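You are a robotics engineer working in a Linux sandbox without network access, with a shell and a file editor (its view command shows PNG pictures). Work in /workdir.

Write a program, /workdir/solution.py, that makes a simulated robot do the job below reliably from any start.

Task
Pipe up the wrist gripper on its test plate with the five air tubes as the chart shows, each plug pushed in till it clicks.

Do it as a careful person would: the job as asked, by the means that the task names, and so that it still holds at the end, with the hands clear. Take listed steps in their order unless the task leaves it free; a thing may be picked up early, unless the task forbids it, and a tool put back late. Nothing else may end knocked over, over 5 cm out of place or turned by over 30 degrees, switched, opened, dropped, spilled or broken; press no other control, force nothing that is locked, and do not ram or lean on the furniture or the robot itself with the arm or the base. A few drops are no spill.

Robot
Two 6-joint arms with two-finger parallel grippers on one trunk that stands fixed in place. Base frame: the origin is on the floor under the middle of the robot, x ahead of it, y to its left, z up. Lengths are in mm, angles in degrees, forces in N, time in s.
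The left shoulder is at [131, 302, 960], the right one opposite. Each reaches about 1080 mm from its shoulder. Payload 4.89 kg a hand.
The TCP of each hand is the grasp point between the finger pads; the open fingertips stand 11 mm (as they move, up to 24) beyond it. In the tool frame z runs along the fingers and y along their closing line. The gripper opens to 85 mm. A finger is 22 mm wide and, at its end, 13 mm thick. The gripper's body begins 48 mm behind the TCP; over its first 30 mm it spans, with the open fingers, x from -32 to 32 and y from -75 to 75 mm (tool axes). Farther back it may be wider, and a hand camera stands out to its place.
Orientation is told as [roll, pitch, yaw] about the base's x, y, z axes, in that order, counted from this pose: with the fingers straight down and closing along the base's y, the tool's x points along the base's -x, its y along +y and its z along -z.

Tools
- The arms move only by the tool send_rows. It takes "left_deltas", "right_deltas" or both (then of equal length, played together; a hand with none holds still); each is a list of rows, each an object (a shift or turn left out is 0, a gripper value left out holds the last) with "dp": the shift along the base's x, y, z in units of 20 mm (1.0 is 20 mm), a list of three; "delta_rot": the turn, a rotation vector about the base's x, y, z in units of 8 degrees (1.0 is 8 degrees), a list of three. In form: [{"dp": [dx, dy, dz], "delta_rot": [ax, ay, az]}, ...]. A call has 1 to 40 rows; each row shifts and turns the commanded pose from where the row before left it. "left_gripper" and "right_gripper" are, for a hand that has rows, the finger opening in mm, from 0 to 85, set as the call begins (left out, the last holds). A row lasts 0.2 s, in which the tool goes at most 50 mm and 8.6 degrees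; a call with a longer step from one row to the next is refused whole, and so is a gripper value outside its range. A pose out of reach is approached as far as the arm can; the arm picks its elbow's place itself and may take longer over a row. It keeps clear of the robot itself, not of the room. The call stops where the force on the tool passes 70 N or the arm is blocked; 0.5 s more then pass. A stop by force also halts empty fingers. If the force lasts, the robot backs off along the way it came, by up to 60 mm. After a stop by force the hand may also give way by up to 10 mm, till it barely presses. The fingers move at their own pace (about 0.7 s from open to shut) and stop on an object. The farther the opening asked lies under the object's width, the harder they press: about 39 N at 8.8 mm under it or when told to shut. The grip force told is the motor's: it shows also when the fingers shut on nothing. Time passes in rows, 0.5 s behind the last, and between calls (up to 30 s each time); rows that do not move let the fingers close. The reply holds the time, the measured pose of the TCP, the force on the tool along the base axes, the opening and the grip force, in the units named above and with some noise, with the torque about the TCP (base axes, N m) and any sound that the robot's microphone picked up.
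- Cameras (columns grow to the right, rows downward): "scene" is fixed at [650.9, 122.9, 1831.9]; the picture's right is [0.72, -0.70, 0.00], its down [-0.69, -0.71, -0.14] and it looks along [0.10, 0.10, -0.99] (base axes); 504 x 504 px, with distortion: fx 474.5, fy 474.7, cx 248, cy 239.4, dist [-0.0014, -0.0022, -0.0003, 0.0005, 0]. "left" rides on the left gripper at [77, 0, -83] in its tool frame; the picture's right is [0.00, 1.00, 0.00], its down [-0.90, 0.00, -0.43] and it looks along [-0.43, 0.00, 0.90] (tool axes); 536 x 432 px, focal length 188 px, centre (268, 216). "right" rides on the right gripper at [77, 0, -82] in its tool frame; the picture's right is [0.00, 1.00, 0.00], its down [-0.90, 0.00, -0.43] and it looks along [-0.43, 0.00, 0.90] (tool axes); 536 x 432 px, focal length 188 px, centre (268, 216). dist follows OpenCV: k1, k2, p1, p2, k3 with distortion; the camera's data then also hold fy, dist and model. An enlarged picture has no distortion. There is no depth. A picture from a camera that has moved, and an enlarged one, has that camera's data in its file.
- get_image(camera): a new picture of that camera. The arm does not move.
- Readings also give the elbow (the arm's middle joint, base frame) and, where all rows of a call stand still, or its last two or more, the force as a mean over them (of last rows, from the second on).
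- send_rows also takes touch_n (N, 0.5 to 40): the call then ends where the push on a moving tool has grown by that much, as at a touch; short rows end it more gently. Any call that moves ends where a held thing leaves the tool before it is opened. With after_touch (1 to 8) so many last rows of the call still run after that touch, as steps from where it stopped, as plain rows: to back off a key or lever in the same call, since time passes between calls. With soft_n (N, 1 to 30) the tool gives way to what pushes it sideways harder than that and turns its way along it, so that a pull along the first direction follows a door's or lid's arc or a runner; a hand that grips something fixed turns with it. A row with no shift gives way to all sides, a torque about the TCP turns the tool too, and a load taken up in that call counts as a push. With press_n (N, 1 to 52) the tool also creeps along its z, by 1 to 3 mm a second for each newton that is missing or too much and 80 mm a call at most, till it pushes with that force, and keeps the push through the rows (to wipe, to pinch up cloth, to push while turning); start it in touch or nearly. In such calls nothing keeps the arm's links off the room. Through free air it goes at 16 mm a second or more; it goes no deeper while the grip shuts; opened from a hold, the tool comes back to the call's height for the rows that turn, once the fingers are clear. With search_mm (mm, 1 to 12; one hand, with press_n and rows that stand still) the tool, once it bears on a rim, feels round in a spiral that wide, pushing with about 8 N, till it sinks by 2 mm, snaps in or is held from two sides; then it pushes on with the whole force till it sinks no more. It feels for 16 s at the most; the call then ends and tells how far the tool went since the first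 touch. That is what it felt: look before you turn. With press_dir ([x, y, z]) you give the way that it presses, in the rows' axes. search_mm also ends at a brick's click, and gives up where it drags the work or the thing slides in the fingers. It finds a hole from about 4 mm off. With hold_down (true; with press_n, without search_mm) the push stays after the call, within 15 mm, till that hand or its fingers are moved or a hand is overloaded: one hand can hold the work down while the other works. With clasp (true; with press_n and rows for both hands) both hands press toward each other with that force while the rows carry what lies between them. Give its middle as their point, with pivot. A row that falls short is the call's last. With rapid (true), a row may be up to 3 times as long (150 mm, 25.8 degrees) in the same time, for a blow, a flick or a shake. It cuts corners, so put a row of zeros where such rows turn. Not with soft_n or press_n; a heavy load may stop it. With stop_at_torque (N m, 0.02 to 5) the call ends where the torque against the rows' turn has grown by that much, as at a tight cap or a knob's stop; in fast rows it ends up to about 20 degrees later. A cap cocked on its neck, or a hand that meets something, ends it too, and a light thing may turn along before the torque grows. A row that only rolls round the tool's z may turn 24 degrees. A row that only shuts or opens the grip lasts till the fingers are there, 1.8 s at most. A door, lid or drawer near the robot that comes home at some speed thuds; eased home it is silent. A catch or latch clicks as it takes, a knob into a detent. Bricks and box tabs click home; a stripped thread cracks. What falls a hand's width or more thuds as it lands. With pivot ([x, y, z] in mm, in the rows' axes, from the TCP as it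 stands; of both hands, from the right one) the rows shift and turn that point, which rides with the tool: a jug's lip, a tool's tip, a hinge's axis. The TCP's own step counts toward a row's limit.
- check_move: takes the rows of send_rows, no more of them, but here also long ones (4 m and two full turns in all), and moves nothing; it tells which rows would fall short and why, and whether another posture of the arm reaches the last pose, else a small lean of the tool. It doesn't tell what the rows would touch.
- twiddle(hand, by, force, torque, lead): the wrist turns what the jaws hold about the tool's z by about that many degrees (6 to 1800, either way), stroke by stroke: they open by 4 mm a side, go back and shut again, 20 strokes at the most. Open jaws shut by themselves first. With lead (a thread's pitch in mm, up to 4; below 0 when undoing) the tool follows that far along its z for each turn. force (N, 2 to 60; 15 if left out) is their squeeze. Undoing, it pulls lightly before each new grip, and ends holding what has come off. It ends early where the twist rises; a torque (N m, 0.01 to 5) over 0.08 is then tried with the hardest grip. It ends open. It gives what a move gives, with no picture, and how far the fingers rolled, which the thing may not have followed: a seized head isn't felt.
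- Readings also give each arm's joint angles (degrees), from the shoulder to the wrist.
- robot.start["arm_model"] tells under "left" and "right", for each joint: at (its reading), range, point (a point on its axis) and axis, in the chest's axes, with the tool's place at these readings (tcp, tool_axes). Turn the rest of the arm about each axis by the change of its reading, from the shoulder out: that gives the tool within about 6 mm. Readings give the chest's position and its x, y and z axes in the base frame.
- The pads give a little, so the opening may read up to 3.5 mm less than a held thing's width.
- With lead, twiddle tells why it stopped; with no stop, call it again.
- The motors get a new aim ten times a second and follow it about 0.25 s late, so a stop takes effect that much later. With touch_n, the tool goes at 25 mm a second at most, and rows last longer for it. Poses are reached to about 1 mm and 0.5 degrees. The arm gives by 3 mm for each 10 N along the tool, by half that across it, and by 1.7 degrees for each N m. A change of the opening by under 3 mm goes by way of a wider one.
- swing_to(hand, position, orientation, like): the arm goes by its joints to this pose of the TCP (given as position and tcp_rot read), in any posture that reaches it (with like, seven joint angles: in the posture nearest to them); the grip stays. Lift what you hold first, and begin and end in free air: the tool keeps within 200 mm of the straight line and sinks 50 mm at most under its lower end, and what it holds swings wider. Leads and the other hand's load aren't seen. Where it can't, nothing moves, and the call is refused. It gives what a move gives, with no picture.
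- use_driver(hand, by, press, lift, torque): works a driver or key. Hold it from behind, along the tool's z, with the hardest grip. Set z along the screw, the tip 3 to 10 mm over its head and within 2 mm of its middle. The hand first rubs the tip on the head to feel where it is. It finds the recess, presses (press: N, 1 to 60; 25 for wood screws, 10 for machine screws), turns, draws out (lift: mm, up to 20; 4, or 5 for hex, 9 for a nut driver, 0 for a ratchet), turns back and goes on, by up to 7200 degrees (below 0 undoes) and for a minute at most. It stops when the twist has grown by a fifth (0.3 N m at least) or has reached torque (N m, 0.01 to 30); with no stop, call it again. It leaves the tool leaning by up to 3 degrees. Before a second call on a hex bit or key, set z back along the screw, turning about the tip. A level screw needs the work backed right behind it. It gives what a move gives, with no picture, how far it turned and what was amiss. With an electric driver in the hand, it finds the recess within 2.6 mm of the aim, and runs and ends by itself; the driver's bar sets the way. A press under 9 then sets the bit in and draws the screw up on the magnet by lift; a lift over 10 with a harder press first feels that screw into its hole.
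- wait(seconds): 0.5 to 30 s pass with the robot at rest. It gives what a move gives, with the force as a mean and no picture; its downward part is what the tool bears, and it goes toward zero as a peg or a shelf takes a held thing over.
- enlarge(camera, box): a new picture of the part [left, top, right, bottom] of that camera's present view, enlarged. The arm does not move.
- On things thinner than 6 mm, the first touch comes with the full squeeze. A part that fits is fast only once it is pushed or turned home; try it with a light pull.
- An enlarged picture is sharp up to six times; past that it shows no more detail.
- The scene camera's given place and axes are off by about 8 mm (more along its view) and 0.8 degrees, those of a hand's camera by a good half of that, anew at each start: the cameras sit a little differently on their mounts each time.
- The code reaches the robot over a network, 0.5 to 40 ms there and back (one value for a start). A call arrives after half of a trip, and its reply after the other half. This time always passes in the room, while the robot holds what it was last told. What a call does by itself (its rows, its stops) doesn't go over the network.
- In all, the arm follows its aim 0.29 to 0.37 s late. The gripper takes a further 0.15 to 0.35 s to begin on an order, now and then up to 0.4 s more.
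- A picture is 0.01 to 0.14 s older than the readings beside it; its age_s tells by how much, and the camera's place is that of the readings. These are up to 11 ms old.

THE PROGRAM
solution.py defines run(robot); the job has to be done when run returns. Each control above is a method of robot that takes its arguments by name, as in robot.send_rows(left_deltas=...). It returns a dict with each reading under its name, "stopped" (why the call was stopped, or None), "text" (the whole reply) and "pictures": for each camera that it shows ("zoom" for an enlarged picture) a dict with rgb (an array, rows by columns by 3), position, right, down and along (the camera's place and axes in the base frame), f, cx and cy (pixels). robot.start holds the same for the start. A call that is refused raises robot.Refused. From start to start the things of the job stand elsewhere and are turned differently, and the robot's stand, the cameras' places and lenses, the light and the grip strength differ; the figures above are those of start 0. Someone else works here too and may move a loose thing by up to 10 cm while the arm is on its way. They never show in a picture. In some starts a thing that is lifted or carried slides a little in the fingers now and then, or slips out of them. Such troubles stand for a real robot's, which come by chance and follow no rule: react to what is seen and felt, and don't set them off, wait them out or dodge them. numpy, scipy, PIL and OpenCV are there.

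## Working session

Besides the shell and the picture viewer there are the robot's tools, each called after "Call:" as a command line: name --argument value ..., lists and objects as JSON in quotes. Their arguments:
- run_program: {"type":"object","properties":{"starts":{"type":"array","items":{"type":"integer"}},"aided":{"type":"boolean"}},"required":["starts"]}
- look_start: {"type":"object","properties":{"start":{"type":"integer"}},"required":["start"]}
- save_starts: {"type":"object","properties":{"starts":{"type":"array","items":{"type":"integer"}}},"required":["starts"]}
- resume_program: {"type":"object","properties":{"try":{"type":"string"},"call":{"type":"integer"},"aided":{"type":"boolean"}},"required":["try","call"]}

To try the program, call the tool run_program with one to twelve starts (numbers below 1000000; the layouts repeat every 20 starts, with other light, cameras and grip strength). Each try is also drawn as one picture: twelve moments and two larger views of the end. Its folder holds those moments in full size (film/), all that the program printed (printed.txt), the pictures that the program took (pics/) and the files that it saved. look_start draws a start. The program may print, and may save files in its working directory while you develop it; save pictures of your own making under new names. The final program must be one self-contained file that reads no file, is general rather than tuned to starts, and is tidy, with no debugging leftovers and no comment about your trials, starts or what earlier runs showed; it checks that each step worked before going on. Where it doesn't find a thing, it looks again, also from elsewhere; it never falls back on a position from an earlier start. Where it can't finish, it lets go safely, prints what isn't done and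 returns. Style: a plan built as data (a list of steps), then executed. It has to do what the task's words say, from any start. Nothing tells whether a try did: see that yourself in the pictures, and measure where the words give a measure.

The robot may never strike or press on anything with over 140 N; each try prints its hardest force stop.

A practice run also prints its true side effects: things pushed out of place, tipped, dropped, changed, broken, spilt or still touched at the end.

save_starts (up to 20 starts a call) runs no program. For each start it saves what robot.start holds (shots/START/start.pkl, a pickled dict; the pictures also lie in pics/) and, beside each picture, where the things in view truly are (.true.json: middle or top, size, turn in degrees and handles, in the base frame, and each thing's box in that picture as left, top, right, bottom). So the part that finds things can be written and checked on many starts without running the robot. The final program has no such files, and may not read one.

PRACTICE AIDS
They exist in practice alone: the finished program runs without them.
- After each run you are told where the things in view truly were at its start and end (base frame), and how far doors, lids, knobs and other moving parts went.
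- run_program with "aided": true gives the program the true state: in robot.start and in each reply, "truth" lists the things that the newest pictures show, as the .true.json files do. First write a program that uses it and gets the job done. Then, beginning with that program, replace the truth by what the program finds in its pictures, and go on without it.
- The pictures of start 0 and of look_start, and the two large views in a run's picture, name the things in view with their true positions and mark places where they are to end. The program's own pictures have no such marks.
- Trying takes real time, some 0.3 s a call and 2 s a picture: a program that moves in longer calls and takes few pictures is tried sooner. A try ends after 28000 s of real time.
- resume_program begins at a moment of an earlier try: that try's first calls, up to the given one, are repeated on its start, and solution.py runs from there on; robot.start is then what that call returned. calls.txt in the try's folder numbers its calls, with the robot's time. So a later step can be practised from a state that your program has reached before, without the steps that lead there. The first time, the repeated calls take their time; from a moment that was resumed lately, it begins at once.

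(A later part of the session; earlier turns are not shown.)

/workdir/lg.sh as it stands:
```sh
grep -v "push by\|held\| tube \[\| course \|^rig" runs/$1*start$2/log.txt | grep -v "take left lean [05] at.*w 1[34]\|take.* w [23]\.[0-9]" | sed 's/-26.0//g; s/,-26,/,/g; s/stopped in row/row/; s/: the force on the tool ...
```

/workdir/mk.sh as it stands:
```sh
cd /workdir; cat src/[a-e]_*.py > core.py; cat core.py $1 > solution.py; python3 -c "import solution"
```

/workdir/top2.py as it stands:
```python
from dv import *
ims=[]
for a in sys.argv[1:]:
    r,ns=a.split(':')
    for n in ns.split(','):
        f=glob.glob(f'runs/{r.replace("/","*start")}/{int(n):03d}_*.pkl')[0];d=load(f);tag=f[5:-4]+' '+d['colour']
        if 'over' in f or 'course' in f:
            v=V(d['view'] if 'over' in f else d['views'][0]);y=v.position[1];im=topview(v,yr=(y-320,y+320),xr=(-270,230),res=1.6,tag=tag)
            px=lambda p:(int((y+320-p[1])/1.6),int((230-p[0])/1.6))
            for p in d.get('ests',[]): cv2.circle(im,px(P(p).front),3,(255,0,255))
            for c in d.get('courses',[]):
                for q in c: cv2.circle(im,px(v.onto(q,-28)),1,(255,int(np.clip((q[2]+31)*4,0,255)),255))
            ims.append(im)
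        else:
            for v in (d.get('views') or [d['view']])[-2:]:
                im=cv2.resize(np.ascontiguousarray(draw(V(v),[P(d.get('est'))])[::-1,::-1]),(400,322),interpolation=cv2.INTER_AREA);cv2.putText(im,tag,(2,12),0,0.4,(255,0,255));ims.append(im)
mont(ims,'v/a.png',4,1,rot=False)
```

Call:
run_program --starts '[228,233,235,239,248,253,255,288,293,295,275,273]' --aided true

```text
start 228: the program ran to its end; ended at 753 s after 445 calls; force stops 0; side effects: none; picture: runs/045_start228/film.png
truly, at the start (base frame, mm): blue air tube middle [924.0, 448.0, 744.0]; blue tube plug middle [1007.0, 469.0, 747.0], turned -78.0 degrees; blue tube plug middle [1015.0, 431.0, 747.0], turned -78.0 degrees; red air tube middle [803.0, 480.0, 743.0]; red tube plug middle [927.0, 504.0, 747.0], turned -88.0 degrees; red tube plug middle [928.0, 466.0, 747.0], turned -88.0 degrees; yellow air tube middle [783.0, 354.0, 743.0]; yellow tube plug middle [899.0, 401.0, 747.0], turned -76.0 degrees; yellow tube plug middle [908.0, 365.0, 747.0], turned -76.0 degrees; green air tube middle [864.0, 11.0, 743.0]; green tube plug middle [996.0, 17.0, 747.0], turned -104.0 degrees; green tube plug middle [987.0, -19.0, 747.0], turned -104.0 degrees; black air tube middle [805.0, -163.0, 743.0]; black tube plug middle [922.0, -95.0, 747.0], turned -68.0 degrees; black tube plug middle [937.0, -130.0, 747.0], turned -68.0 degrees; white element middle [725.0, -265.0, 776.0], turned -90.0 degrees
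truly, at the end (base frame, mm): blue air tube middle [813.0, 251.0, 824.0]; blue tube plug middle [892.0, 228.0, 840.0], turned -88.0 degrees; blue tube plug middle [892.0, 286.0, 840.0], turned -90.0 degrees; red air tube middle [754.0, 208.0, 777.0]; red tube plug middle [892.0, 190.0, 840.0], turned -90.0 degrees; red tube plug middle [808.0, 134.0, 773.0], turned -90.0 degrees; yellow air tube middle [755.0, 167.0, 775.0]; yellow tube plug middle [892.0, 152.0, 840.0], turned -90.0 degrees; yellow tube plug middle [808.0, 92.0, 773.0], turned -90.0 degrees; green air tube middle [749.0, 123.0, 776.0]; green tube plug middle [808.0, 226.0, 773.0], turned -90.0 degrees; green tube plug middle [892.0, 114.0, 840.0], turned -90.0 degrees; black air tube middle [739.0, 142.0, 775.0]; black tube plug middle [808.0, 268.0, 773.0], turned -90.0 degrees; black tube plug middle [892.0, 76.0, 840.0], turned -90.0 degrees; star knob middle [745.0, -380.0, 887.0], turned -90.0 degrees
clicked 10 heard 10 real 1108 cpu 66

start 233: the program ran to its end; ended at 718 s after 445 calls; force stops 0; side effects: none; picture: runs/045_start233/film.png
truly, at the start (base frame, mm): blue air tube middle [705.0, 525.0, 745.0]; blue tube plug middle [788.0, 558.0, 747.0], turned -80.0 degrees; blue tube plug middle [798.0, 519.0, 747.0], turned -83.0 degrees; red air tube middle [796.0, 512.0, 743.0]; red tube plug middle [916.0, 476.0, 747.0], turned -116.0 degrees; red tube plug middle [900.0, 441.0, 747.0], turned -116.0 degrees; yellow air tube middle [635.0, 281.0, 742.0]; yellow tube plug middle [757.0, 313.0, 747.0], turned -84.0 degrees; yellow tube plug middle [761.0, 275.0, 747.0], turned -84.0 degrees; green air tube middle [872.0, -36.0, 743.0]; green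 tube plug middle [999.0, -9.0, 747.0], turned -90.0 degrees; green tube plug middle [1002.0, -47.0, 747.0], turned -86.0 degrees; black air tube middle [803.0, -46.0, 744.0]; black tube plug middle [936.0, -73.0, 747.0], turned -109.0 degrees; black tube plug middle [923.0, -108.0, 747.0], turned -104.0 degrees; knurled collet nut middle [680.0, 704.0, 753.0], turned 180.0 degrees
truly, at the end (base frame, mm): blue air tube middle [811.0, 255.0, 824.0]; blue tube plug middle [892.0, 228.0, 840.0], turned -91.0 degrees; blue tube plug middle [892.0, 286.0, 840.0], turned -90.0 degrees; red air tube middle [754.0, 208.0, 777.0]; red tube plug middle [892.0, 190.0, 840.0], turned -90.0 degrees; red tube plug middle [808.0, 134.0, 773.0], turned -90.0 degrees; yellow air tube middle [754.0, 166.0, 775.0]; yellow tube plug middle [892.0, 152.0, 840.0], turned -90.0 degrees; yellow tube plug middle [808.0, 92.0, 773.0], turned -90.0 degrees; green air tube middle [746.0, 133.0, 772.0]; green tube plug middle [808.0, 226.0, 773.0], turned -90.0 degrees; green tube plug middle [892.0, 114.0, 840.0], turned -90.0 degrees; black air tube middle [739.0, 143.0, 775.0]; black tube plug middle [808.0, 268.0, 773.0], turned -90.0 degrees; black tube plug middle [892.0, 76.0, 840.0], turned -90.0 degrees; star knob middle [745.0, -380.0, 887.0], turned -90.0 degrees
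clicked 10 heard 10 real 1102 cpu 64

start 235: the program ran to its end; ended at 701 s after 434 calls; force stops 0; side effects: none; picture: runs/045_start235/film.png
truly, at the start (base frame, mm): blue air tube middle [844.0, 547.0, 743.0]; blue tube plug middle [935.0, 545.0, 747.0], turned -103.0 degrees; blue tube plug middle [926.0, 508.0, 747.0], turned -103.0 degrees; red air tube middle [891.0, 489.0, 743.0]; red tube plug middle [999.0, 426.0, 747.0], turned -129.0 degrees; red tube plug middle [976.0, 396.0, 747.0], turned -130.0 degrees; yellow air tube middle [690.0, 425.0, 743.0]; yellow tube plug middle [808.0, 382.0, 747.0], turned -118.0 degrees; yellow tube plug middle [790.0, 349.0, 747.0], turned -118.0 degrees; green air tube middle [740.0, -31.0, 743.0]; green tube plug middle [864.0, -1.0, 747.0], turned -94.0 degrees; green tube plug middle [873.0, -39.0, 747.0], turned -83.0 degrees; black air tube middle [682.0, -49.0, 744.0]; black tube plug middle [820.0, -88.0, 747.0], turned -114.0 degrees; black tube plug middle [784.0, -129.0, 747.0], turned -110.0 degrees; star knob middle [745.0, -380.0, 887.0], turned -90.0 degrees
truly, at the end (base frame, mm): blue air tube middle [811.0, 256.0, 825.0]; blue tube plug middle [892.0, 228.0, 840.0], turned -90.0 degrees; blue tube plug middle [892.0, 286.0, 840.0], turned -90.0 degrees; red air tube middle [755.0, 209.0, 778.0]; red tube plug middle [892.0, 190.0, 840.0], turned -90.0 degrees; red tube plug middle [808.0, 134.0, 773.0], turned -90.0 degrees; yellow air tube middle [755.0, 168.0, 775.0]; yellow tube plug middle [892.0, 152.0, 840.0], turned -90.0 degrees; yellow tube plug middle [808.0, 92.0, 773.0], turned -90.0 degrees; green air tube middle [745.0, 130.0, 776.0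]; green tube plug middle [808.0, 226.0, 773.0], turned -90.0 degrees; green tube plug middle [892.0, 114.0, 840.0], turned -90.0 degrees; black air tube middle [739.0, 143.0, 775.0]; black tube plug middle [808.0, 268.0, 773.0], turned -90.0 degrees; black tube plug middle [892.0, 76.0, 840.0], turned -90.0 degrees; star knob middle [745.0, -380.0, 887.0], turned -90.0 degrees
[222s n13] The yellow tube to B: the plug slipped out of the fingers.
clicked 10 heard 10 real 1088 cpu 54

start 239: the program ran to its end; ended at 862 s after 531 calls; force stops 0; side effects: none; picture: runs/045_start239/film.png
truly, at the start (base frame, mm): blue air tube middle [731.0, 569.0, 743.0]; blue tube plug middle [813.0, 531.0, 747.0], turned -127.0 degrees; blue tube plug middle [790.0, 500.0, 747.0], turned -127.0 degrees; red air tube middle [871.0, 476.0, 743.0]; red tube plug middle [998.0, 494.0, 747.0], turned -100.0 degrees; red tube plug middle [992.0, 456.0, 747.0], turned -100.0 degrees; yellow air tube middle [817.0, 346.0, 743.0]; yellow tube plug middle [917.0, 416.0, 747.0], turned -54.0 degrees; yellow tube plug middle [939.0, 385.0, 747.0], turned -54.0 degrees; green air tube middle [680.0, 57.0, 743.0]; green tube plug middle [797.0, -2.0, 747.0], turned -125.0 degrees; green tube plug middle [775.0, -33.0, 747.0], turned -125.0 degrees; black air tube middle [723.0, -57.0, 743.0]; black tube plug middle [846.0, -114.0, 747.0], turned -123.0 degrees; black tube plug middle [826.0, -146.0, 747.0], turned -123.0 degrees; white element middle [725.0, -265.0, 776.0], turned -90.0 degrees
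truly, at the end (base frame, mm): blue air tube middle [820.0, 237.0, 818.0]; blue tube plug middle [891.0, 286.0, 840.0], turned -90.0 degrees; blue tube plug middle [892.0, 228.0, 840.0], turned -88.0 degrees; red air tube middle [750.0, 198.0, 777.0]; red tube plug middle [892.0, 190.0, 840.0], turned -90.0 degrees; red tube plug middle [808.0, 134.0, 773.0], turned -90.0 degrees; yellow air tube middle [765.0, 178.0, 774.0]; yellow tube plug middle [892.0, 152.0, 840.0], turned -90.0 degrees; yellow tube plug middle [808.0, 92.0, 773.0], turned -90.0 degrees; green air tube middle [746.0, 123.0, 776.0]; green tube plug middle [808.0, 225.0, 773.0], turned -89.0 degrees; green tube plug middle [891.0, 113.0, 840.0], turned -89.0 degrees; black air tube middle [738.0, 143.0, 776.0]; black tube plug middle [808.0, 268.0, 773.0], turned -90.0 degrees; black tube plug middle [892.0, 76.0, 840.0], turned -90.0 degrees; star knob middle [745.0, -380.0, 887.0], turned -90.0 degrees
[219s n13] Taking the yellow tube: the hand does not get at the plug.
[466s n31] The black tube to D: the plug slipped out of the fingers.
[669s n46] The blue tube to AIR: the plug has slid too far in the fingers.
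clicked 10 heard 10 real 1310 cpu 59

start 248: the program ran to its end; ended at 742 s after 458 calls; force stops 0; side effects: none; picture: runs/045_start248/film.png
truly, at the start (base frame, mm): blue air tube middle [924.0, 448.0, 744.0]; blue tube plug middle [1007.0, 469.0, 747.0], turned -78.0 degrees; blue tube plug middle [1015.0, 431.0, 747.0], turned -78.0 degrees; red air tube middle [803.0, 480.0, 743.0]; red tube plug middle [927.0, 504.0, 747.0], turned -88.0 degrees; red tube plug middle [928.0, 466.0, 747.0], turned -88.0 degrees; yellow air tube middle [783.0, 354.0, 743.0]; yellow tube plug middle [899.0, 401.0, 747.0], turned -76.0 degrees; yellow tube plug middle [908.0, 365.0, 747.0], turned -76.0 degrees; green air tube middle [864.0, 11.0, 743.0]; green tube plug middle [996.0, 17.0, 747.0], turned -104.0 degrees; green tube plug middle [987.0, -19.0, 747.0], turned -104.0 degrees; black air tube middle [805.0, -163.0, 743.0]; black tube plug middle [922.0, -95.0, 747.0], turned -68.0 degrees; black tube plug middle [937.0, -130.0, 747.0], turned -68.0 degrees; white element middle [725.0, -265.0, 776.0], turned -90.0 degrees
truly, at the end (base frame, mm): blue air tube middle [813.0, 250.0, 822.0]; blue tube plug middle [892.0, 228.0, 840.0], turned -91.0 degrees; blue tube plug middle [892.0, 286.0, 840.0], turned -90.0 degrees; red air tube middle [754.0, 208.0, 777.0]; red tube plug middle [892.0, 190.0, 840.0], turned -90.0 degrees; red tube plug middle [808.0, 134.0, 773.0], turned -90.0 degrees; yellow air tube middle [754.0, 167.0, 775.0]; yellow tube plug middle [892.0, 152.0, 840.0], turned -90.0 degrees; yellow tube plug middle [808.0, 92.0, 773.0], turned -90.0 degrees; green air tube middle [747.0, 125.0, 777.0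]; green tube plug middle [808.0, 226.0, 773.0], turned -90.0 degrees; green tube plug middle [892.0, 114.0, 840.0], turned -90.0 degrees; black air tube middle [739.0, 143.0, 775.0]; black tube plug middle [808.0, 268.0, 773.0], turned -90.0 degrees; black tube plug middle [892.0, 76.0, 840.0], turned -90.0 degrees; star knob middle [745.0, -380.0, 887.0], turned -90.0 degrees
clicked 10 heard 10 real 1093 cpu 67

start 253: the program ran to its end; ended at 840 s after 518 calls; force stops 0; side effects: none; picture: runs/045_start253/film.png
truly, at the start (base frame, mm): blue air tube middle [705.0, 525.0, 745.0]; blue tube plug middle [788.0, 558.0, 747.0], turned -80.0 degrees; blue tube plug middle [798.0, 519.0, 747.0], turned -83.0 degrees; red air tube middle [796.0, 512.0, 743.0]; red tube plug middle [916.0, 476.0, 747.0], turned -116.0 degrees; red tube plug middle [900.0, 441.0, 747.0], turned -116.0 degrees; yellow air tube middle [635.0, 281.0, 742.0]; yellow tube plug middle [757.0, 313.0, 747.0], turned -84.0 degrees; yellow tube plug middle [761.0, 275.0, 747.0], turned -84.0 degrees; green air tube middle [872.0, -36.0, 743.0]; green tube plug middle [999.0, -9.0, 747.0], turned -90.0 degrees; green tube plug middle [1002.0, -47.0, 747.0], turned -86.0 degrees; black air tube middle [803.0, -46.0, 744.0]; black tube plug middle [936.0, -73.0, 747.0], turned -109.0 degrees; black tube plug middle [923.0, -108.0, 747.0], turned -104.0 degrees; white element middle [725.0, -265.0, 776.0], turned -90.0 degrees
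truly, at the end (base frame, mm): blue air tube middle [813.0, 257.0, 822.0]; blue tube plug middle [892.0, 228.0, 840.0], turned -91.0 degrees; blue tube plug middle [892.0, 286.0, 840.0], turned -90.0 degrees; red air tube middle [754.0, 208.0, 777.0]; red tube plug middle [892.0, 190.0, 840.0], turned -90.0 degrees; red tube plug middle [808.0, 134.0, 773.0], turned -90.0 degrees; yellow air tube middle [754.0, 166.0, 775.0]; yellow tube plug middle [892.0, 152.0, 840.0], turned -90.0 degrees; yellow tube plug middle [808.0, 92.0, 773.0], turned -90.0 degrees; green air tube middle [746.0, 133.0, 772.0]; green tube plug middle [808.0, 226.0, 773.0], turned -90.0 degrees; green tube plug middle [892.0, 114.0, 840.0], turned -90.0 degrees; black air tube middle [739.0, 143.0, 775.0]; black tube plug middle [808.0, 268.0, 773.0], turned -90.0 degrees; black tube plug middle [892.0, 76.0, 840.0], turned -90.0 degrees; star knob middle [745.0, -380.0, 887.0], turned -90.0 degrees
[696s n51] The blue tube to P: the plug has slid too far in the fingers.
clicked 10 heard 10 real 1252 cpu 68

start 255: the program ran to its end; ended at 723 s after 439 calls; force stops 0; side effects: none; picture: runs/045_start255/film.png
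truly, at the start (base frame, mm): blue air tube middle [844.0, 547.0, 743.0]; blue tube plug middle [935.0, 545.0, 747.0], turned -103.0 degrees; blue tube plug middle [927.0, 508.0, 747.0], turned -103.0 degrees; red air tube middle [891.0, 489.0, 743.0]; red tube plug middle [1000.0, 425.0, 747.0], turned -129.0 degrees; red tube plug middle [976.0, 396.0, 747.0], turned -130.0 degrees; yellow air tube middle [690.0, 424.0, 743.0]; yellow tube plug middle [809.0, 382.0, 747.0], turned -118.0 degrees; yellow tube plug middle [790.0, 348.0, 747.0], turned -118.0 degrees; green air tube middle [740.0, -31.0, 743.0]; green tube plug middle [864.0, -2.0, 747.0], turned -94.0 degrees; green tube plug middle [873.0, -39.0, 747.0], turned -83.0 degrees; black air tube middle [682.0, -50.0, 744.0]; black tube plug middle [820.0, -88.0, 747.0], turned -114.0 degrees; black tube plug middle [784.0, -129.0, 747.0], turned -110.0 degrees; white element middle [725.0, -265.0, 776.0], turned -90.0 degrees
truly, at the end (base frame, mm): blue air tube middle [813.0, 261.0, 822.0]; blue tube plug middle [892.0, 228.0, 840.0], turned -90.0 degrees; blue tube plug middle [892.0, 286.0, 840.0], turned -90.0 degrees; red air tube middle [755.0, 206.0, 775.0]; red tube plug middle [892.0, 190.0, 839.0], turned -90.0 degrees; red tube plug middle [808.0, 134.0, 773.0], turned -90.0 degrees; yellow air tube middle [755.0, 167.0, 775.0]; yellow tube plug middle [892.0, 152.0, 840.0], turned -90.0 degrees; yellow tube plug middle [808.0, 92.0, 773.0], turned -90.0 degrees; green air tube middle [744.0, 131.0, 776.0]; green tube plug middle [808.0, 226.0, 773.0], turned -90.0 degrees; green tube plug middle [892.0, 114.0, 840.0], turned -90.0 degrees; black air tube middle [739.0, 143.0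, 776.0]; black tube plug middle [808.0, 268.0, 773.0], turned -90.0 degrees; black tube plug middle [892.0, 76.0, 840.0], turned -90.0 degrees; star knob middle [745.0, -380.0, 887.0], turned -90.0 degrees
clicked 10 heard 10 real 1147 cpu 52

start 288: the program ran to its end; ended at 740 s after 452 calls; force stops 0; side effects: none; picture: runs/045_start288/film.png
truly, at the start (base frame, mm): blue air tube middle [924.0, 448.0, 744.0]; blue tube plug middle [1007.0, 469.0, 747.0], turned -78.0 degrees; blue tube plug middle [1015.0, 431.0, 747.0], turned -78.0 degrees; red air tube middle [803.0, 480.0, 743.0]; red tube plug middle [927.0, 504.0, 747.0], turned -88.0 degrees; red tube plug middle [928.0, 466.0, 747.0], turned -88.0 degrees; yellow air tube middle [783.0, 354.0, 743.0]; yellow tube plug middle [899.0, 401.0, 747.0], turned -76.0 degrees; yellow tube plug middle [908.0, 365.0, 747.0], turned -76.0 degrees; green air tube middle [864.0, 11.0, 743.0]; green tube plug middle [996.0, 17.0, 747.0], turned -104.0 degrees; green tube plug middle [987.0, -19.0, 747.0], turned -104.0 degrees; black air tube middle [805.0, -163.0, 743.0]; black tube plug middle [922.0, -95.0, 747.0], turned -68.0 degrees; black tube plug middle [937.0, -130.0, 747.0], turned -68.0 degrees; knurled collet nut middle [680.0, 704.0, 753.0], turned 180.0 degrees
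truly, at the end (base frame, mm): blue air tube middle [813.0, 251.0, 822.0]; blue tube plug middle [892.0, 228.0, 840.0], turned -90.0 degrees; blue tube plug middle [892.0, 286.0, 840.0], turned -90.0 degrees; red air tube middle [754.0, 208.0, 777.0]; red tube plug middle [892.0, 190.0, 840.0], turned -90.0 degrees; red tube plug middle [808.0, 134.0, 773.0], turned -90.0 degrees; yellow air tube middle [755.0, 167.0, 775.0]; yellow tube plug middle [892.0, 152.0, 840.0], turned -90.0 degrees; yellow tube plug middle [808.0, 92.0, 773.0], turned -90.0 degrees; green air tube middle [748.0, 124.0, 776.0]; green tube plug middle [808.0, 226.0, 773.0], turned -90.0 degrees; green tube plug middle [892.0, 114.0, 840.0], turned -90.0 degrees; black air tube middle [739.0, 143.0, 775.0]; black tube plug middle [808.0, 268.0, 773.0], turned -90.0 degrees; black tube plug middle [892.0, 76.0, 840.0], turned -90.0 degrees; star knob middle [745.0, -380.0, 887.0], turned -90.0 degrees
clicked 10 heard 10 real 1076 cpu 64

start 293: the program ran to its end; ended at 710 s after 448 calls; force stops 0; side effects: none; picture: runs/045_start293/film.png
truly, at the start (base frame, mm): blue air tube middle [705.0, 525.0, 745.0]; blue tube plug middle [788.0, 559.0, 747.0], turned -80.0 degrees; blue tube plug middle [797.0, 520.0, 747.0], turned -83.0 degrees; red air tube middle [796.0, 512.0, 743.0]; red tube plug middle [916.0, 476.0, 747.0], turned -116.0 degrees; red tube plug middle [900.0, 441.0, 747.0], turned -116.0 degrees; yellow air tube middle [635.0, 281.0, 742.0]; yellow tube plug middle [757.0, 313.0, 747.0], turned -84.0 degrees; yellow tube plug middle [761.0, 276.0, 747.0], turned -84.0 degrees; green air tube middle [872.0, -36.0, 743.0]; green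 tube plug middle [999.0, -9.0, 747.0], turned -90.0 degrees; green tube plug middle [1002.0, -47.0, 747.0], turned -86.0 degrees; black air tube middle [803.0, -46.0, 744.0]; black tube plug middle [936.0, -73.0, 747.0], turned -109.0 degrees; black tube plug middle [923.0, -108.0, 747.0], turned -104.0 degrees; star knob middle [745.0, -380.0, 887.0], turned -90.0 degrees
truly, at the end (base frame, mm): blue air tube middle [812.0, 252.0, 822.0]; blue tube plug middle [892.0, 228.0, 840.0], turned -90.0 degrees; blue tube plug middle [892.0, 286.0, 840.0], turned -90.0 degrees; red air tube middle [754.0, 209.0, 777.0]; red tube plug middle [892.0, 190.0, 840.0], turned -90.0 degrees; red tube plug middle [808.0, 134.0, 773.0], turned -90.0 degrees; yellow air tube middle [754.0, 167.0, 775.0]; yellow tube plug middle [892.0, 152.0, 840.0], turned -90.0 degrees; yellow tube plug middle [808.0, 92.0, 773.0], turned -90.0 degrees; green air tube middle [744.0, 131.0, 776.0]; green tube plug middle [808.0, 226.0, 773.0], turned -90.0 degrees; green tube plug middle [892.0, 114.0, 840.0], turned -90.0 degrees; black air tube middle [739.0, 143.0, 775.0]; black tube plug middle [808.0, 268.0, 773.0], turned -90.0 degrees; black tube plug middle [892.0, 76.0, 840.0], turned -90.0 degrees; star knob middle [745.0, -380.0, 887.0], turned -90.0 degrees
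clicked 10 heard 10 real 1065 cpu 61

start 295: the program ran to its end; ended at 845 s after 540 calls; force stops 0; side effects: none; picture: runs/045_start295/film.png
truly, at the start (base frame, mm): blue air tube middle [844.0, 547.0, 743.0]; blue tube plug middle [935.0, 545.0, 747.0], turned -103.0 degrees; blue tube plug middle [927.0, 508.0, 747.0], turned -103.0 degrees; red air tube middle [891.0, 489.0, 743.0]; red tube plug middle [1000.0, 425.0, 747.0], turned -129.0 degrees; red tube plug middle [976.0, 396.0, 747.0], turned -130.0 degrees; yellow air tube middle [690.0, 424.0, 743.0]; yellow tube plug middle [809.0, 382.0, 747.0], turned -118.0 degrees; yellow tube plug middle [790.0, 348.0, 747.0], turned -118.0 degrees; green air tube middle [740.0, -31.0, 743.0]; green tube plug middle [864.0, -2.0, 747.0], turned -94.0 degrees; green tube plug middle [873.0, -39.0, 747.0], turned -83.0 degrees; black air tube middle [682.0, -50.0, 744.0]; black tube plug middle [820.0, -88.0, 747.0], turned -114.0 degrees; black tube plug middle [784.0, -129.0, 747.0], turned -110.0 degrees; knurled collet nut middle [680.0, 704.0, 753.0], turned 180.0 degrees
truly, at the end (base frame, mm): blue air tube middle [811.0, 256.0, 824.0]; blue tube plug middle [892.0, 228.0, 840.0], turned -90.0 degrees; blue tube plug middle [892.0, 286.0, 840.0], turned -89.0 degrees; red air tube middle [755.0, 209.0, 777.0]; red tube plug middle [892.0, 190.0, 840.0], turned -90.0 degrees; red tube plug middle [808.0, 134.0, 773.0], turned -90.0 degrees; yellow air tube middle [756.0, 170.0, 775.0]; yellow tube plug middle [892.0, 152.0, 840.0], turned -90.0 degrees; yellow tube plug middle [808.0, 92.0, 773.0], turned -90.0 degrees; green air tube middle [745.0, 131.0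, 775.0]; green tube plug middle [808.0, 226.0, 773.0], turned -90.0 degrees; green tube plug middle [892.0, 114.0, 840.0], turned -90.0 degrees; black air tube middle [739.0, 143.0, 775.0]; black tube plug middle [808.0, 268.0, 773.0], turned -90.0 degrees; black tube plug middle [892.0, 76.0, 840.0], turned -90.0 degrees; star knob middle [745.0, -380.0, 887.0], turned -90.0 degrees
[230s n13] The yellow tube to B: the plug slipped out of the fingers.
clicked 10 heard 10 real 1228 cpu 58

start 275: the program ran to its end; ended at 736 s after 466 calls; force stops 0; side effects: none; picture: runs/045_start275/film.png
truly, at the start (base frame, mm): blue air tube middle [844.0, 547.0, 743.0]; blue tube plug middle [935.0, 545.0, 747.0], turned -103.0 degrees; blue tube plug middle [927.0, 508.0, 747.0], turned -103.0 degrees; red air tube middle [891.0, 489.0, 743.0]; red tube plug middle [1000.0, 425.0, 747.0], turned -129.0 degrees; red tube plug middle [976.0, 396.0, 747.0], turned -130.0 degrees; yellow air tube middle [690.0, 424.0, 743.0]; yellow tube plug middle [809.0, 382.0, 747.0], turned -118.0 degrees; yellow tube plug middle [790.0, 348.0, 747.0], turned -118.0 degrees; green air tube middle [740.0, -31.0, 743.0]; green tube plug middle [864.0, -2.0, 747.0], turned -94.0 degrees; green tube plug middle [873.0, -39.0, 747.0], turned -83.0 degrees; black air tube middle [682.0, -50.0, 744.0]; black tube plug middle [820.0, -88.0, 747.0], turned -114.0 degrees; black tube plug middle [784.0, -129.0, 747.0], turned -110.0 degrees; knurled collet nut middle [680.0, 704.0, 753.0], turned 180.0 degrees
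truly, at the end (base frame, mm): blue air tube middle [816.0, 246.0, 816.0]; blue tube plug middle [892.0, 228.0, 840.0], turned -91.0 degrees; blue tube plug middle [892.0, 286.0, 840.0], turned -90.0 degrees; red air tube middle [755.0, 207.0, 775.0]; red tube plug middle [892.0, 190.0, 839.0], turned -90.0 degrees; red tube plug middle [808.0, 134.0, 773.0], turned -90.0 degrees; yellow air tube middle [755.0, 167.0, 775.0]; yellow tube plug middle [892.0, 152.0, 840.0], turned -90.0 degrees; yellow tube plug middle [808.0, 92.0, 773.0], turned -90.0 degrees; green air tube middle [744.0, 130.0, 776.0]; green tube plug middle [808.0, 226.0, 773.0], turned -90.0 degrees; green tube plug middle [892.0, 114.0, 840.0], turned -90.0 degrees; black air tube middle [739.0, 143.0, 775.0]; black tube plug middle [808.0, 268.0, 773.0], turned -90.0 degrees; black tube plug middle [892.0, 76.0, 840.0], turned -90.0 degrees; star knob middle [745.0, -380.0, 887.0], turned -90.0 degrees
[715s n49] Pushing the plug in LEFT GRIP home again: the fingers met something on the way down.
clicked 10 heard 10 real 1171 cpu 59

start 273: the program ran to its end; ended at 810 s after 486 calls; force stops 0; side effects: none; picture: runs/045_start273/film.png
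truly, at the start (base frame, mm): blue air tube middle [705.0, 525.0, 745.0]; blue tube plug middle [788.0, 558.0, 747.0], turned -80.0 degrees; blue tube plug middle [798.0, 519.0, 747.0], turned -83.0 degrees; red air tube middle [796.0, 512.0, 743.0]; red tube plug middle [916.0, 476.0, 747.0], turned -116.0 degrees; red tube plug middle [900.0, 441.0, 747.0], turned -116.0 degrees; yellow air tube middle [635.0, 281.0, 742.0]; yellow tube plug middle [757.0, 313.0, 747.0], turned -84.0 degrees; yellow tube plug middle [761.0, 275.0, 747.0], turned -84.0 degrees; green air tube middle [872.0, -36.0, 743.0]; green tube plug middle [999.0, -9.0, 747.0], turned -90.0 degrees; green tube plug middle [1002.0, -47.0, 747.0], turned -86.0 degrees; black air tube middle [803.0, -46.0, 744.0]; black tube plug middle [936.0, -73.0, 747.0], turned -109.0 degrees; black tube plug middle [923.0, -108.0, 747.0], turned -104.0 degrees; white element middle [725.0, -265.0, 776.0], turned -90.0 degrees
truly, at the end (base frame, mm): blue air tube middle [812.0, 252.0, 823.0]; blue tube plug middle [892.0, 228.0, 840.0], turned -90.0 degrees; blue tube plug middle [892.0, 286.0, 840.0], turned -90.0 degrees; red air tube middle [754.0, 209.0, 777.0]; red tube plug middle [892.0, 190.0, 840.0], turned -90.0 degrees; red tube plug middle [808.0, 134.0, 773.0], turned -90.0 degrees; yellow air tube middle [754.0, 166.0, 775.0]; yellow tube plug middle [892.0, 152.0, 840.0], turned -90.0 degrees; yellow tube plug middle [808.0, 92.0, 773.0], turned -90.0 degrees; green air tube middle [745.0, 133.0, 772.0]; green tube plug middle [808.0, 226.0, 773.0], turned -90.0 degrees; green tube plug middle [892.0, 114.0, 839.0], turned -90.0 degrees; black air tube middle [739.0, 143.0, 775.0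]; black tube plug middle [808.0, 268.0, 773.0], turned -90.0 degrees; black tube plug middle [892.0, 76.0, 840.0], turned -90.0 degrees; star knob middle [745.0, -380.0, 887.0], turned -90.0 degrees
clicked 10 heard 10 real 1201 cpu 65
```

```bash
cd /workdir; rm -rf src_v9; cp -r src src_v9; for d in runs/045*; do grep -A12 "PRESS" $d/log.txt | grep "PRESS\|take\|push by\|STOP\|pop" | sed 's/  */ /g' | cut -c1-100 | tr '\n' '|'; echo; done; sh lg.sh 045 239 120 | sed -n 8,24p; python3 top2.py 045/239:12,13,14
```

```text
 PRESS RIGHT OPEN 1.9| take left lean 0 at [-17.4 -88. 17.6] err [-0.5 -0.1 0. ] w 13.9 slack 3.0| push by 4.3 to [-13.6 -88.2 16.9] F [-26. 3. 5.1] clicks 10|
 PRESS RIGHT GRIP 1.9| take left lean 0 at [-17.4 -46. 17.6] err [-0. 0.1 0. ] w 14.1 slack 3.0| push by 3.5 to [-13.9 -46.4 17.1] F [-24.2 1.7 4.9] clicks 10|
 PRESS D 1.9| take left lean 0 at [ 66.6 -104. 84.6] err [-0. 0.2 0.3] w 14.2 slack 3.0| push by 2.4 to [ 69. -104.3 84.5] F [-33.3 3.1 4.2] clicks 10|
 PRESS P 1.9| take left lean 0 at [66.6 48. 84.6] err [ 0.4 -0.1 0.2] w 13.8 slack 3.0| push by 1.7 to [68.7 47.7 84.7] F [-35. 4.1 5.2] clicks 10|
 PRESS D 1.9| take left lean 0 at [ 66.6 -104. 84.6] err [ 0.2 -0.1 0.6] w 14.1 slack 3.0| push by 2.4 to [ 69.2 -104.1 85.1] F [-27.4 5.2 2.6] clicks 10|
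 PRESS RIGHT GRIP 1.9| take left lean 0 at [-17.4 -46. 17.6] err [0.2 0.2 0.5] w 13.9 slack 3.0| push by 2.5 to [-14.7 -46.1 17.7] F [-30.9 0.9 4.8] clicks 10|
 PRESS LEFT GRIP 1.9| take left lean 0 at [-17.4 46. 17.6] err [0.4 0.2 2.8] w 13.9 slack 3.0| push by 1.4 to [-15.6 46.1 19.8] F [-30. 0.3 8.1] clicks 10|
 PRESS RIGHT OPEN 1.9| take left lean 0 at [-17.4 -88. 17.6] err [-0.1 -0. 0.2] w 14.1 slack 3.0| push by 3.5 to [-14. -88. 17.] F [-24.2 3.6 5.6] clicks 10|
 PRESS LEFT GRIP 1.9| STOP 714.1 call 449 stopped in row 6 (left hand): the force on the tool changed by as much as was a| take left lean 0 at [-17.4 46. 17.6] err [0.3 0.3 5.8] w 20.0 slack 3.0|
 PRESS B 1.9| take left lean 0 at [ 66.6 -28. 84.6] err [ 0. 0.1 -0.3] w 14.0 slack 3.0| push by 2.9 to [ 69.5 -28.3 84. ] F [-27.4 4.6 2.4] clicks 10|
 PRESS AIR 1.9| take left lean 0 at [ 66.6 106. 84.6] err [ 0.2 0.1 -0.4] w 14.1 slack 3.0| push by 5.2 to [ 72. 106.1 83.8] F [-23. 2.8 0.6] clicks 10|
 PRESS C 1.9| take left lean 0 at [ 66.6 -66. 84.6] err [ 0.4 -0.3 0.3] w 13.5 slack 3.0| push by 5.4 to [ 72.4 -66.2 84.7] F [-21.1 1.3 0.4] clicks 10|
 pull 7505 blue left cost -617 [-57. 344.2 -26.5] -> [-50. 398.2] twist 24 lift [ 0. 0. 285.] plug (3,384,-25,y-15)
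 8 over (189,272,y-15,s1.02) (193,310,y-15,s1.02) | true (191,313,y-10) (185,275,y-10)
 9 close (184.6,274.9,) y-10 p0.0 | true (185.1,274.5,-26.1) y-10 p0.0 crowd 0.000
yellow B t 207.1 call 109
 11 over (-41,191,y60,s1.14) | true (-41,192,y63)
 12 over (-41,193,y60,s1.11) | true (-41,192,y63)
 13 close (-42.5,191.6,-24.8) y63 p-0.2 | true (-41.4,191.8,-26.1) y63 p0.0 crowd 0.304
!! Taking the yellow tube: the hand does not get at the plug.
 14 over (-43,189,y60,s1.13) | true (-41,192,y63)
 15 over (-41,193,y60,s1.10) | true (-41,192,y63)
 pull 855 yellow left cost 81 [-70.7 138.9 -29. ] -> [ 0.8 162.6] twist 14 lift [ 0. 0. 15.] plug (19,232,y78)
 18 over (23,198,y60,s0.95) | true (26,203,y60)
 19 close (25.8,203.7,) y61 p0.0 | true (26.0,203.3,-26.1) y60 p0.0 crowd 0.001
green LEFT GRIP t 304.2 call 170
 21 over (-32,-217,y-30,s1.07) (-11,-186,y-30,s1.06) | true (-13,-186,y-35) (-35,-217,y-35)
 22 close (-13.3,-185.8,) y-35 p0.0 | true (-12.7,-186.1,-26.1) y-35 p0.0 crowd 0.000
green C t 350.8 call 200
```

View /workdir/v/a.png

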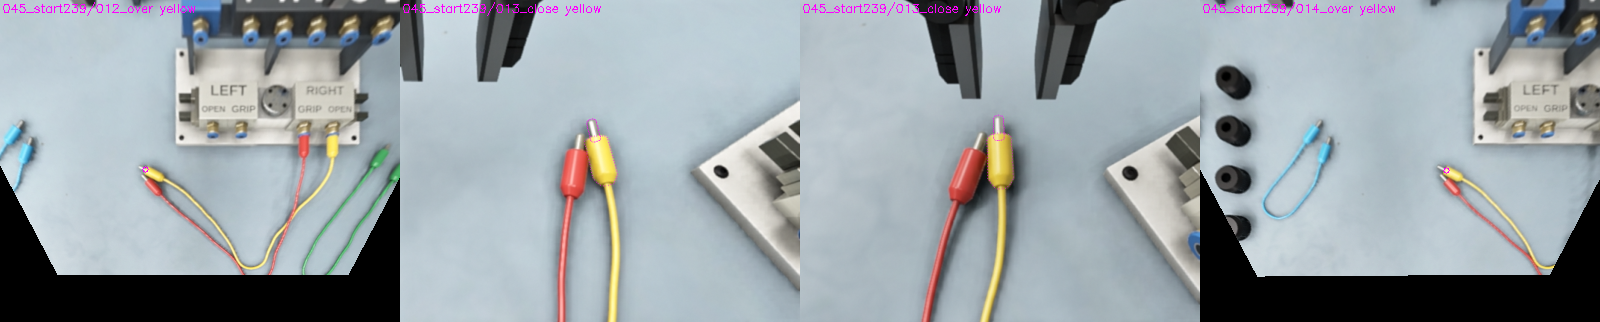

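```bash
cd /workdir; cat src/c_rig.py; sh mk.sh; rm -f log.txt; wc solution.py; python3 -m pyflakes solution.py 2>&1 | head; grep -n "open(\|pickle\|truth\|start [0-9]\|layout\|trial" solution.py; tail -c 300 solution.py | cat -A | tail -4; sed -n '/def hoists/,/def can_pull/p' solution.py
```

```text
# Spots on and before the rig (their x, y and z values), with their brightness and blueness against the bench.
LOOKS = [
    (np.linspace(24, 62, 4), np.r_[-105:-28:6j, 28:105:6j], 17, (0.3, -0.4)),
    ([4, 40, 75], [-138, 138], -25, (0.3, -0.4)),
    ([108, 122, 137], np.linspace(-115, 75, 12), 83, (-0.6, -0.35)),
    ([108, 116, 130, 137], np.linspace(90, 122, 5), 83, (-0.4, 1.3)),
    ([150, 160], [-90, -76, -15, 0], 80, (-0.9, -0.4)),
    ([-45, -25], np.linspace(-130, 130, 12), BENCH, (0, 0)),
]


def spot_rig(picture):
    """The rough place and heading of the rig (base frame), from the look of its top in a picture."""
    view = View(picture, picture['position'], np.array([picture[key] for key in ('right', 'down', 'along')]).T)
    tones = cv2.GaussianBlur(np.log(view.rgb + 8), (0, 0), 0.8)
    tones = np.dstack([tones[..., 1], 3 * (tones[..., 2] - tones[..., 0])])
    spots, expected = map(np.array, zip(*[(spot, tone) for xs, ys, z, tone in LOOKS
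                                          for spot in grid(xs, ys, [z]).reshape(-1, 3)]))
    expected = np.float32(expected - expected.mean(0))
    pitch, best = 6, (0,)
    origins = grid(np.arange(400, 1300, pitch), np.arange(-700, 700, pitch), [BENCH_HEIGHT - BENCH])[:, :, 0]
    layers = {z: cv2.GaussianBlur(sample(tones, view.project(origins + z * Z)), (0, 0), 1) for z in set(spots[:, 2])}
    for yaw in range(-39, 40, 3):
        offsets = np.round(spots @ turn(0, 0, yaw).T / pitch).astype(int)
        seen = np.array([np.roll(layers[z], -offset[:2], (0, 1)) for z, offset in zip(spots[:, 2], offsets)])
        seen -= seen.mean(0)
        spread = np.sqrt(np.einsum('nijc,nijc->ij', seen, seen) + 0.02 * len(spots))
        scores = np.einsum('nijc,nc->ij', seen, expected) / spread / np.linalg.norm(expected)
        if scores.max() > best[0]:
            best = scores.max(), origins.reshape(-1, 3)[scores.argmax()], yaw
    if best[0] < 0.8:
        raise Trouble('the picture does not show it')
    return best[1], turn(0, 0, best[2])


def ring_scores(view, centre, reach, pitch):
    """How much each point near centre, in the plane of the ports' mouths, looks like a bore in a blue ring."""
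    offsets = np.arange(-7, 7.01, pitch)
    radius = np.hypot(offsets[None], offsets[:, None])
    template = cv2.GaussianBlur((radius > 4.2).astype(np.float32), (0, 0), 0.5 / pitch)
    plane = centre + grid([0], *[np.arange(-half - 7, half + 7.01, pitch) for half in reach])[0]
    blueness = view.read(view.rgb[..., 2] - view.rgb[..., 0], plane)
    disc = np.float32(radius < 6.8)
    template = (template - template[disc > 0].mean()) * disc
    mean, square = (cv2.matchTemplate(image, disc, cv2.TM_CCORR) / disc.sum() for image in (blueness, blueness ** 2))
    spread = np.sqrt((np.maximum(square - mean ** 2, 0) + 4) * disc.sum())
    edge = len(offsets) // 2
    scores = cv2.matchTemplate(blueness, template, cv2.TM_CCORR) / spread / np.linalg.norm(template)
    return np.float32(scores), plane[edge:-edge, edge:-edge]


def find_ring(view, port, reach):
    """The pixel of a port's mouth, or None if it doesn't show."""
    scores, plane = ring_scores(view, port, (reach, reach), 0.25)
    if scores.max() < 0.8:
        return None
    weights = np.maximum(scores - scores.max() + 0.04, 0)
    return view.project(np.tensordot(weights, plane, 2) / weights.sum())


def match_ports(view):
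    """The shift and turn of the rig's frame that best lays all ports on rings in a view."""
    ports = np.array(list(PORTS.values()))
    marks = np.ones(view.rgb.shape[:2], np.uint8)
    for depth in (-30, 10, 60, 110):
        scores, plane = ring_scores(view, np.array([depth, 0, 0.8 * depth]), (220, 110), 0.5)
        for u, v in view.project(plane[(scores > 0.82) & (scores == cv2.dilate(scores, np.ones((15, 15))))]):
            cv2.circle(marks, (round(u), round(v)), 0, 0)
    nearness = np.exp(-(cv2.distanceTransform(marks, cv2.DIST_L2, 5).clip(0, 50) / 7) ** 2)
    shifts = grid(*[np.arange(-half, half + 1, 4) for half in (56, 100, 56)]).reshape(-1, 1, 3)
    best = (0,)
    for yaw in np.arange(-8, 8.1, 2):
        count = view.read(nearness, shifts + ports @ turn(0, 0, yaw).T).sum(1)
        if count.max() > best[0]:
            best = count.max(), shifts[count.argmax(), 0], yaw
    if best[0] < 5.5:
        raise Trouble('the ports are not in sight')
    return best[1:]


def adjust(arm, sightings, rig_too):
    """Fits the camera's mount, and with rig_too the rig's frame, to the rings that were sighted."""
    def errors(x):
        shift, axes = x[6:9] * rig_too, turn(0, 0, x[9] * rig_too)
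        misses = [x[:3] / 20, x[3:6] / 2, x[6:] / 100]
        for view, ports, pixels in sightings:
            view.position, view.axes = arm.camera(*arm.frame.from_base(*view.hand), x[:6])
            misses.append((view.project(ports @ axes.T + shift) - pixels).ravel())
        return np.concatenate(misses)

    fit = least_squares(errors, np.r_[arm.mount, np.zeros(4)], loss='soft_l1', f_scale=0.3)
    arm.mount = fit.x[:6]
    arm.frame.shift(fit.x[6:9] * rig_too, fit.x[9] * rig_too)
    return np.median(np.abs(fit.fun[10:]))


def survey(arm, poses, rig_too):
    """Looks at the ports from several sides to calibrate a hand's camera, and with rig_too to locate the rig."""
    ports, sightings = np.array(list(PORTS.values())), []
    for yaw, tilt, spin, distance in poses:
        axes = attitude(yaw, tilt)
        sight = axes @ turn(0, -15, 0) @ Z
        axes = turn(*sight * spin) @ axes
        target = ports[ports[:, 2] == 0].mean(0) if distance < 200 else ports.mean(0)
        position = target - distance * sight - axes @ arm.CAMERA_PLACE
        if not arm.reaches(position, axes):
            continue
        arm.move(position, axes, rest=2, grip=85)
        view = arm.look(target, 2)
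        if rig_too and not sightings:
            arm.frame.shift(*match_ports(view))
            view.position, view.axes = arm.camera(*arm.pose)
        rings = [(port, find_ring(view, port, 16 if len(sightings) < 3 else 6)) for port in ports]
        rings = [ring for ring in rings if ring[1] is not None]
        if len(rings) >= 2:
            sightings.append((view, *map(np.array, zip(*rings))))
            error = adjust(arm, sightings, rig_too)
    if len(sightings) < 3 or error > 0.5:
        raise Trouble(f'the {arm.name} camera did not get the ports into sight')
    bench = grid(np.arange(-120, -10, 3), np.arange(-250, 250, 3), [BENCH]).reshape(-1, 3)
    pixels = [(view.rgb, view.project(bench), view) for view, _, _ in sightings]
    arm.bench_colour = np.median(np.concatenate([sample(rgb, uv)[view.shows(uv)] for rgb, uv, view in pixels]), 0)


 1585 10323 82955 solution.py
python3.13: No module named pyflakes
594:            trial = plug.moved(change)
595:            return [((view.project(trial.front + points @ trial.axes.T) - pixels) * normals).sum(1)
            break$
    job.withdraw()$
    for colour, port in job.missing(CONNECTIONS):$
        print(f'Not done: the {colour} tube to {port}.')$
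    def hoists(self, colour, course, pinch_costs, space, view):
        """Draws ways to lift a short tube over the others and to lay it down on the far left, and rates them.

        They rank before slides, in which it is apt to hook into a longer tube's bend. It is to hang from one end:
        hung from its bend, it would come down with its legs crossed. A leg that runs under another tube goes up
        first, since its plug would turn that one over if it came last.
        """
        ends, gaps = [0, len(course) - 1], interruptions(view, colour, course[3:-3])
        bend, under = course[cdist(course, course[ends]).min(1).argmax()], gaps[space.room(gaps) < 7]
        ahead = bearing(course[ends].mean(0) - bend)
        if len(under):
            ends = [min(ends, key=lambda end: abs(end - np.median(cdist(under, course).argmin(1))))]
        from_end = PACE * np.abs(np.arange(len(course))[:, None] - ends).min(1)
        indices = self.random.choice(np.flatnonzero(np.isfinite(pinch_costs)), 8000)
        xs, ys, twists = self.random.uniform((-120, 260, -30), (100, 450, 30), (len(indices), 3)).T
        slants = self.random.choice([0, 45, 90], len(indices))  # high up, the arm doesn't reach so far
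        course = np.maximum(course, (-np.inf, -np.inf, BENCH + RADIUS - 0.5))  # a plug holds its tube off the bench
        goals, lifts = np.c_[xs, ys, course[indices, 2]], HOIST_HEIGHT * Z - slants[:, None] * X
        to_other_leg = np.sign((bend - course[indices]) @ heading(ahead + 90))[:, None] * heading(ahead + twists + 90)
        leads = 80 * heading(ahead + twists) + 45 * to_other_leg  # the hanging plug lands first and stays there
        landings = np.linspace(goals + leads / 2, goals + 140 * heading(ahead + twists), 6, axis=1)
        after = np.array([goal + (course[::2] - course[i]) @ turn(0, 0, twist).T
                          for i, goal, twist in zip(indices, goals, twists)])
        costs = ((pinch_costs + 10 * from_end - 1200)[indices] + 2 * slants + 0.6 * np.abs(twists)
                 + space.sweeping(course[indices], goals, low=False) + space.lying(after, 1)
                 + 300 * space.nearness(landings, 30) + 1000 * within(goals + leads, BEYOND, 35)
                 + 3 * np.maximum(410 - after[..., 1].mean(1), 0))
        return list_pulls(colour, course, indices, goals, twists, after, costs, lifts, leads)

    def pulls(self, colour, course, views, waiting):
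        """Rated ways to take a tube to a free place."""
        others, anchored = other_colours(colour), bool(self.ports_of(colour))
        hanging = [other for other in others if self.ports_of(other)]
        space = Space(views[0], others, hanging, [RIG['plate'], *self.plugged_boxes()])
        pinch_costs = self.pinch_costs(course, views, anchored)
        if not np.isfinite(pinch_costs).any():
            return []
        if within(course[:PLUG_POINTS + 8], [ON_RIG]).any():
            return [pull for side in (1, -1)
                    for pull in self.slides(colour, course, pinch_costs, space, side, OFF_RIG_HEIGHT)]
        side = np.sign(course[[0, -1], 1].sum()) if waiting else 0
        pulls = self.slides(colour, course, pinch_costs, space, side, DRAG_HEIGHT)
        if waiting and is_short(colour) and not anchored:
            pulls += self.hoists(colour, course, pinch_costs, space, views[0])
        return pulls

    def can_pull(self, grasp, pull):
```

```bash
cd /workdir; sed -i 's/trial = plug.moved(change)/moved = plug.moved(change)/; s/view.project(trial.front + points @ trial.axes.T)/view.project(moved.front + points @ moved.axes.T)/' src/d_plug.py; sh mk.sh; rm -f log.txt; grep -c trial solution.py; md5sum solution.py; cp solution.py final_v1.txt
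```

```text
0
4be3e4cebbaf1161fe3e8b9ee6d8e35a  solution.py
```

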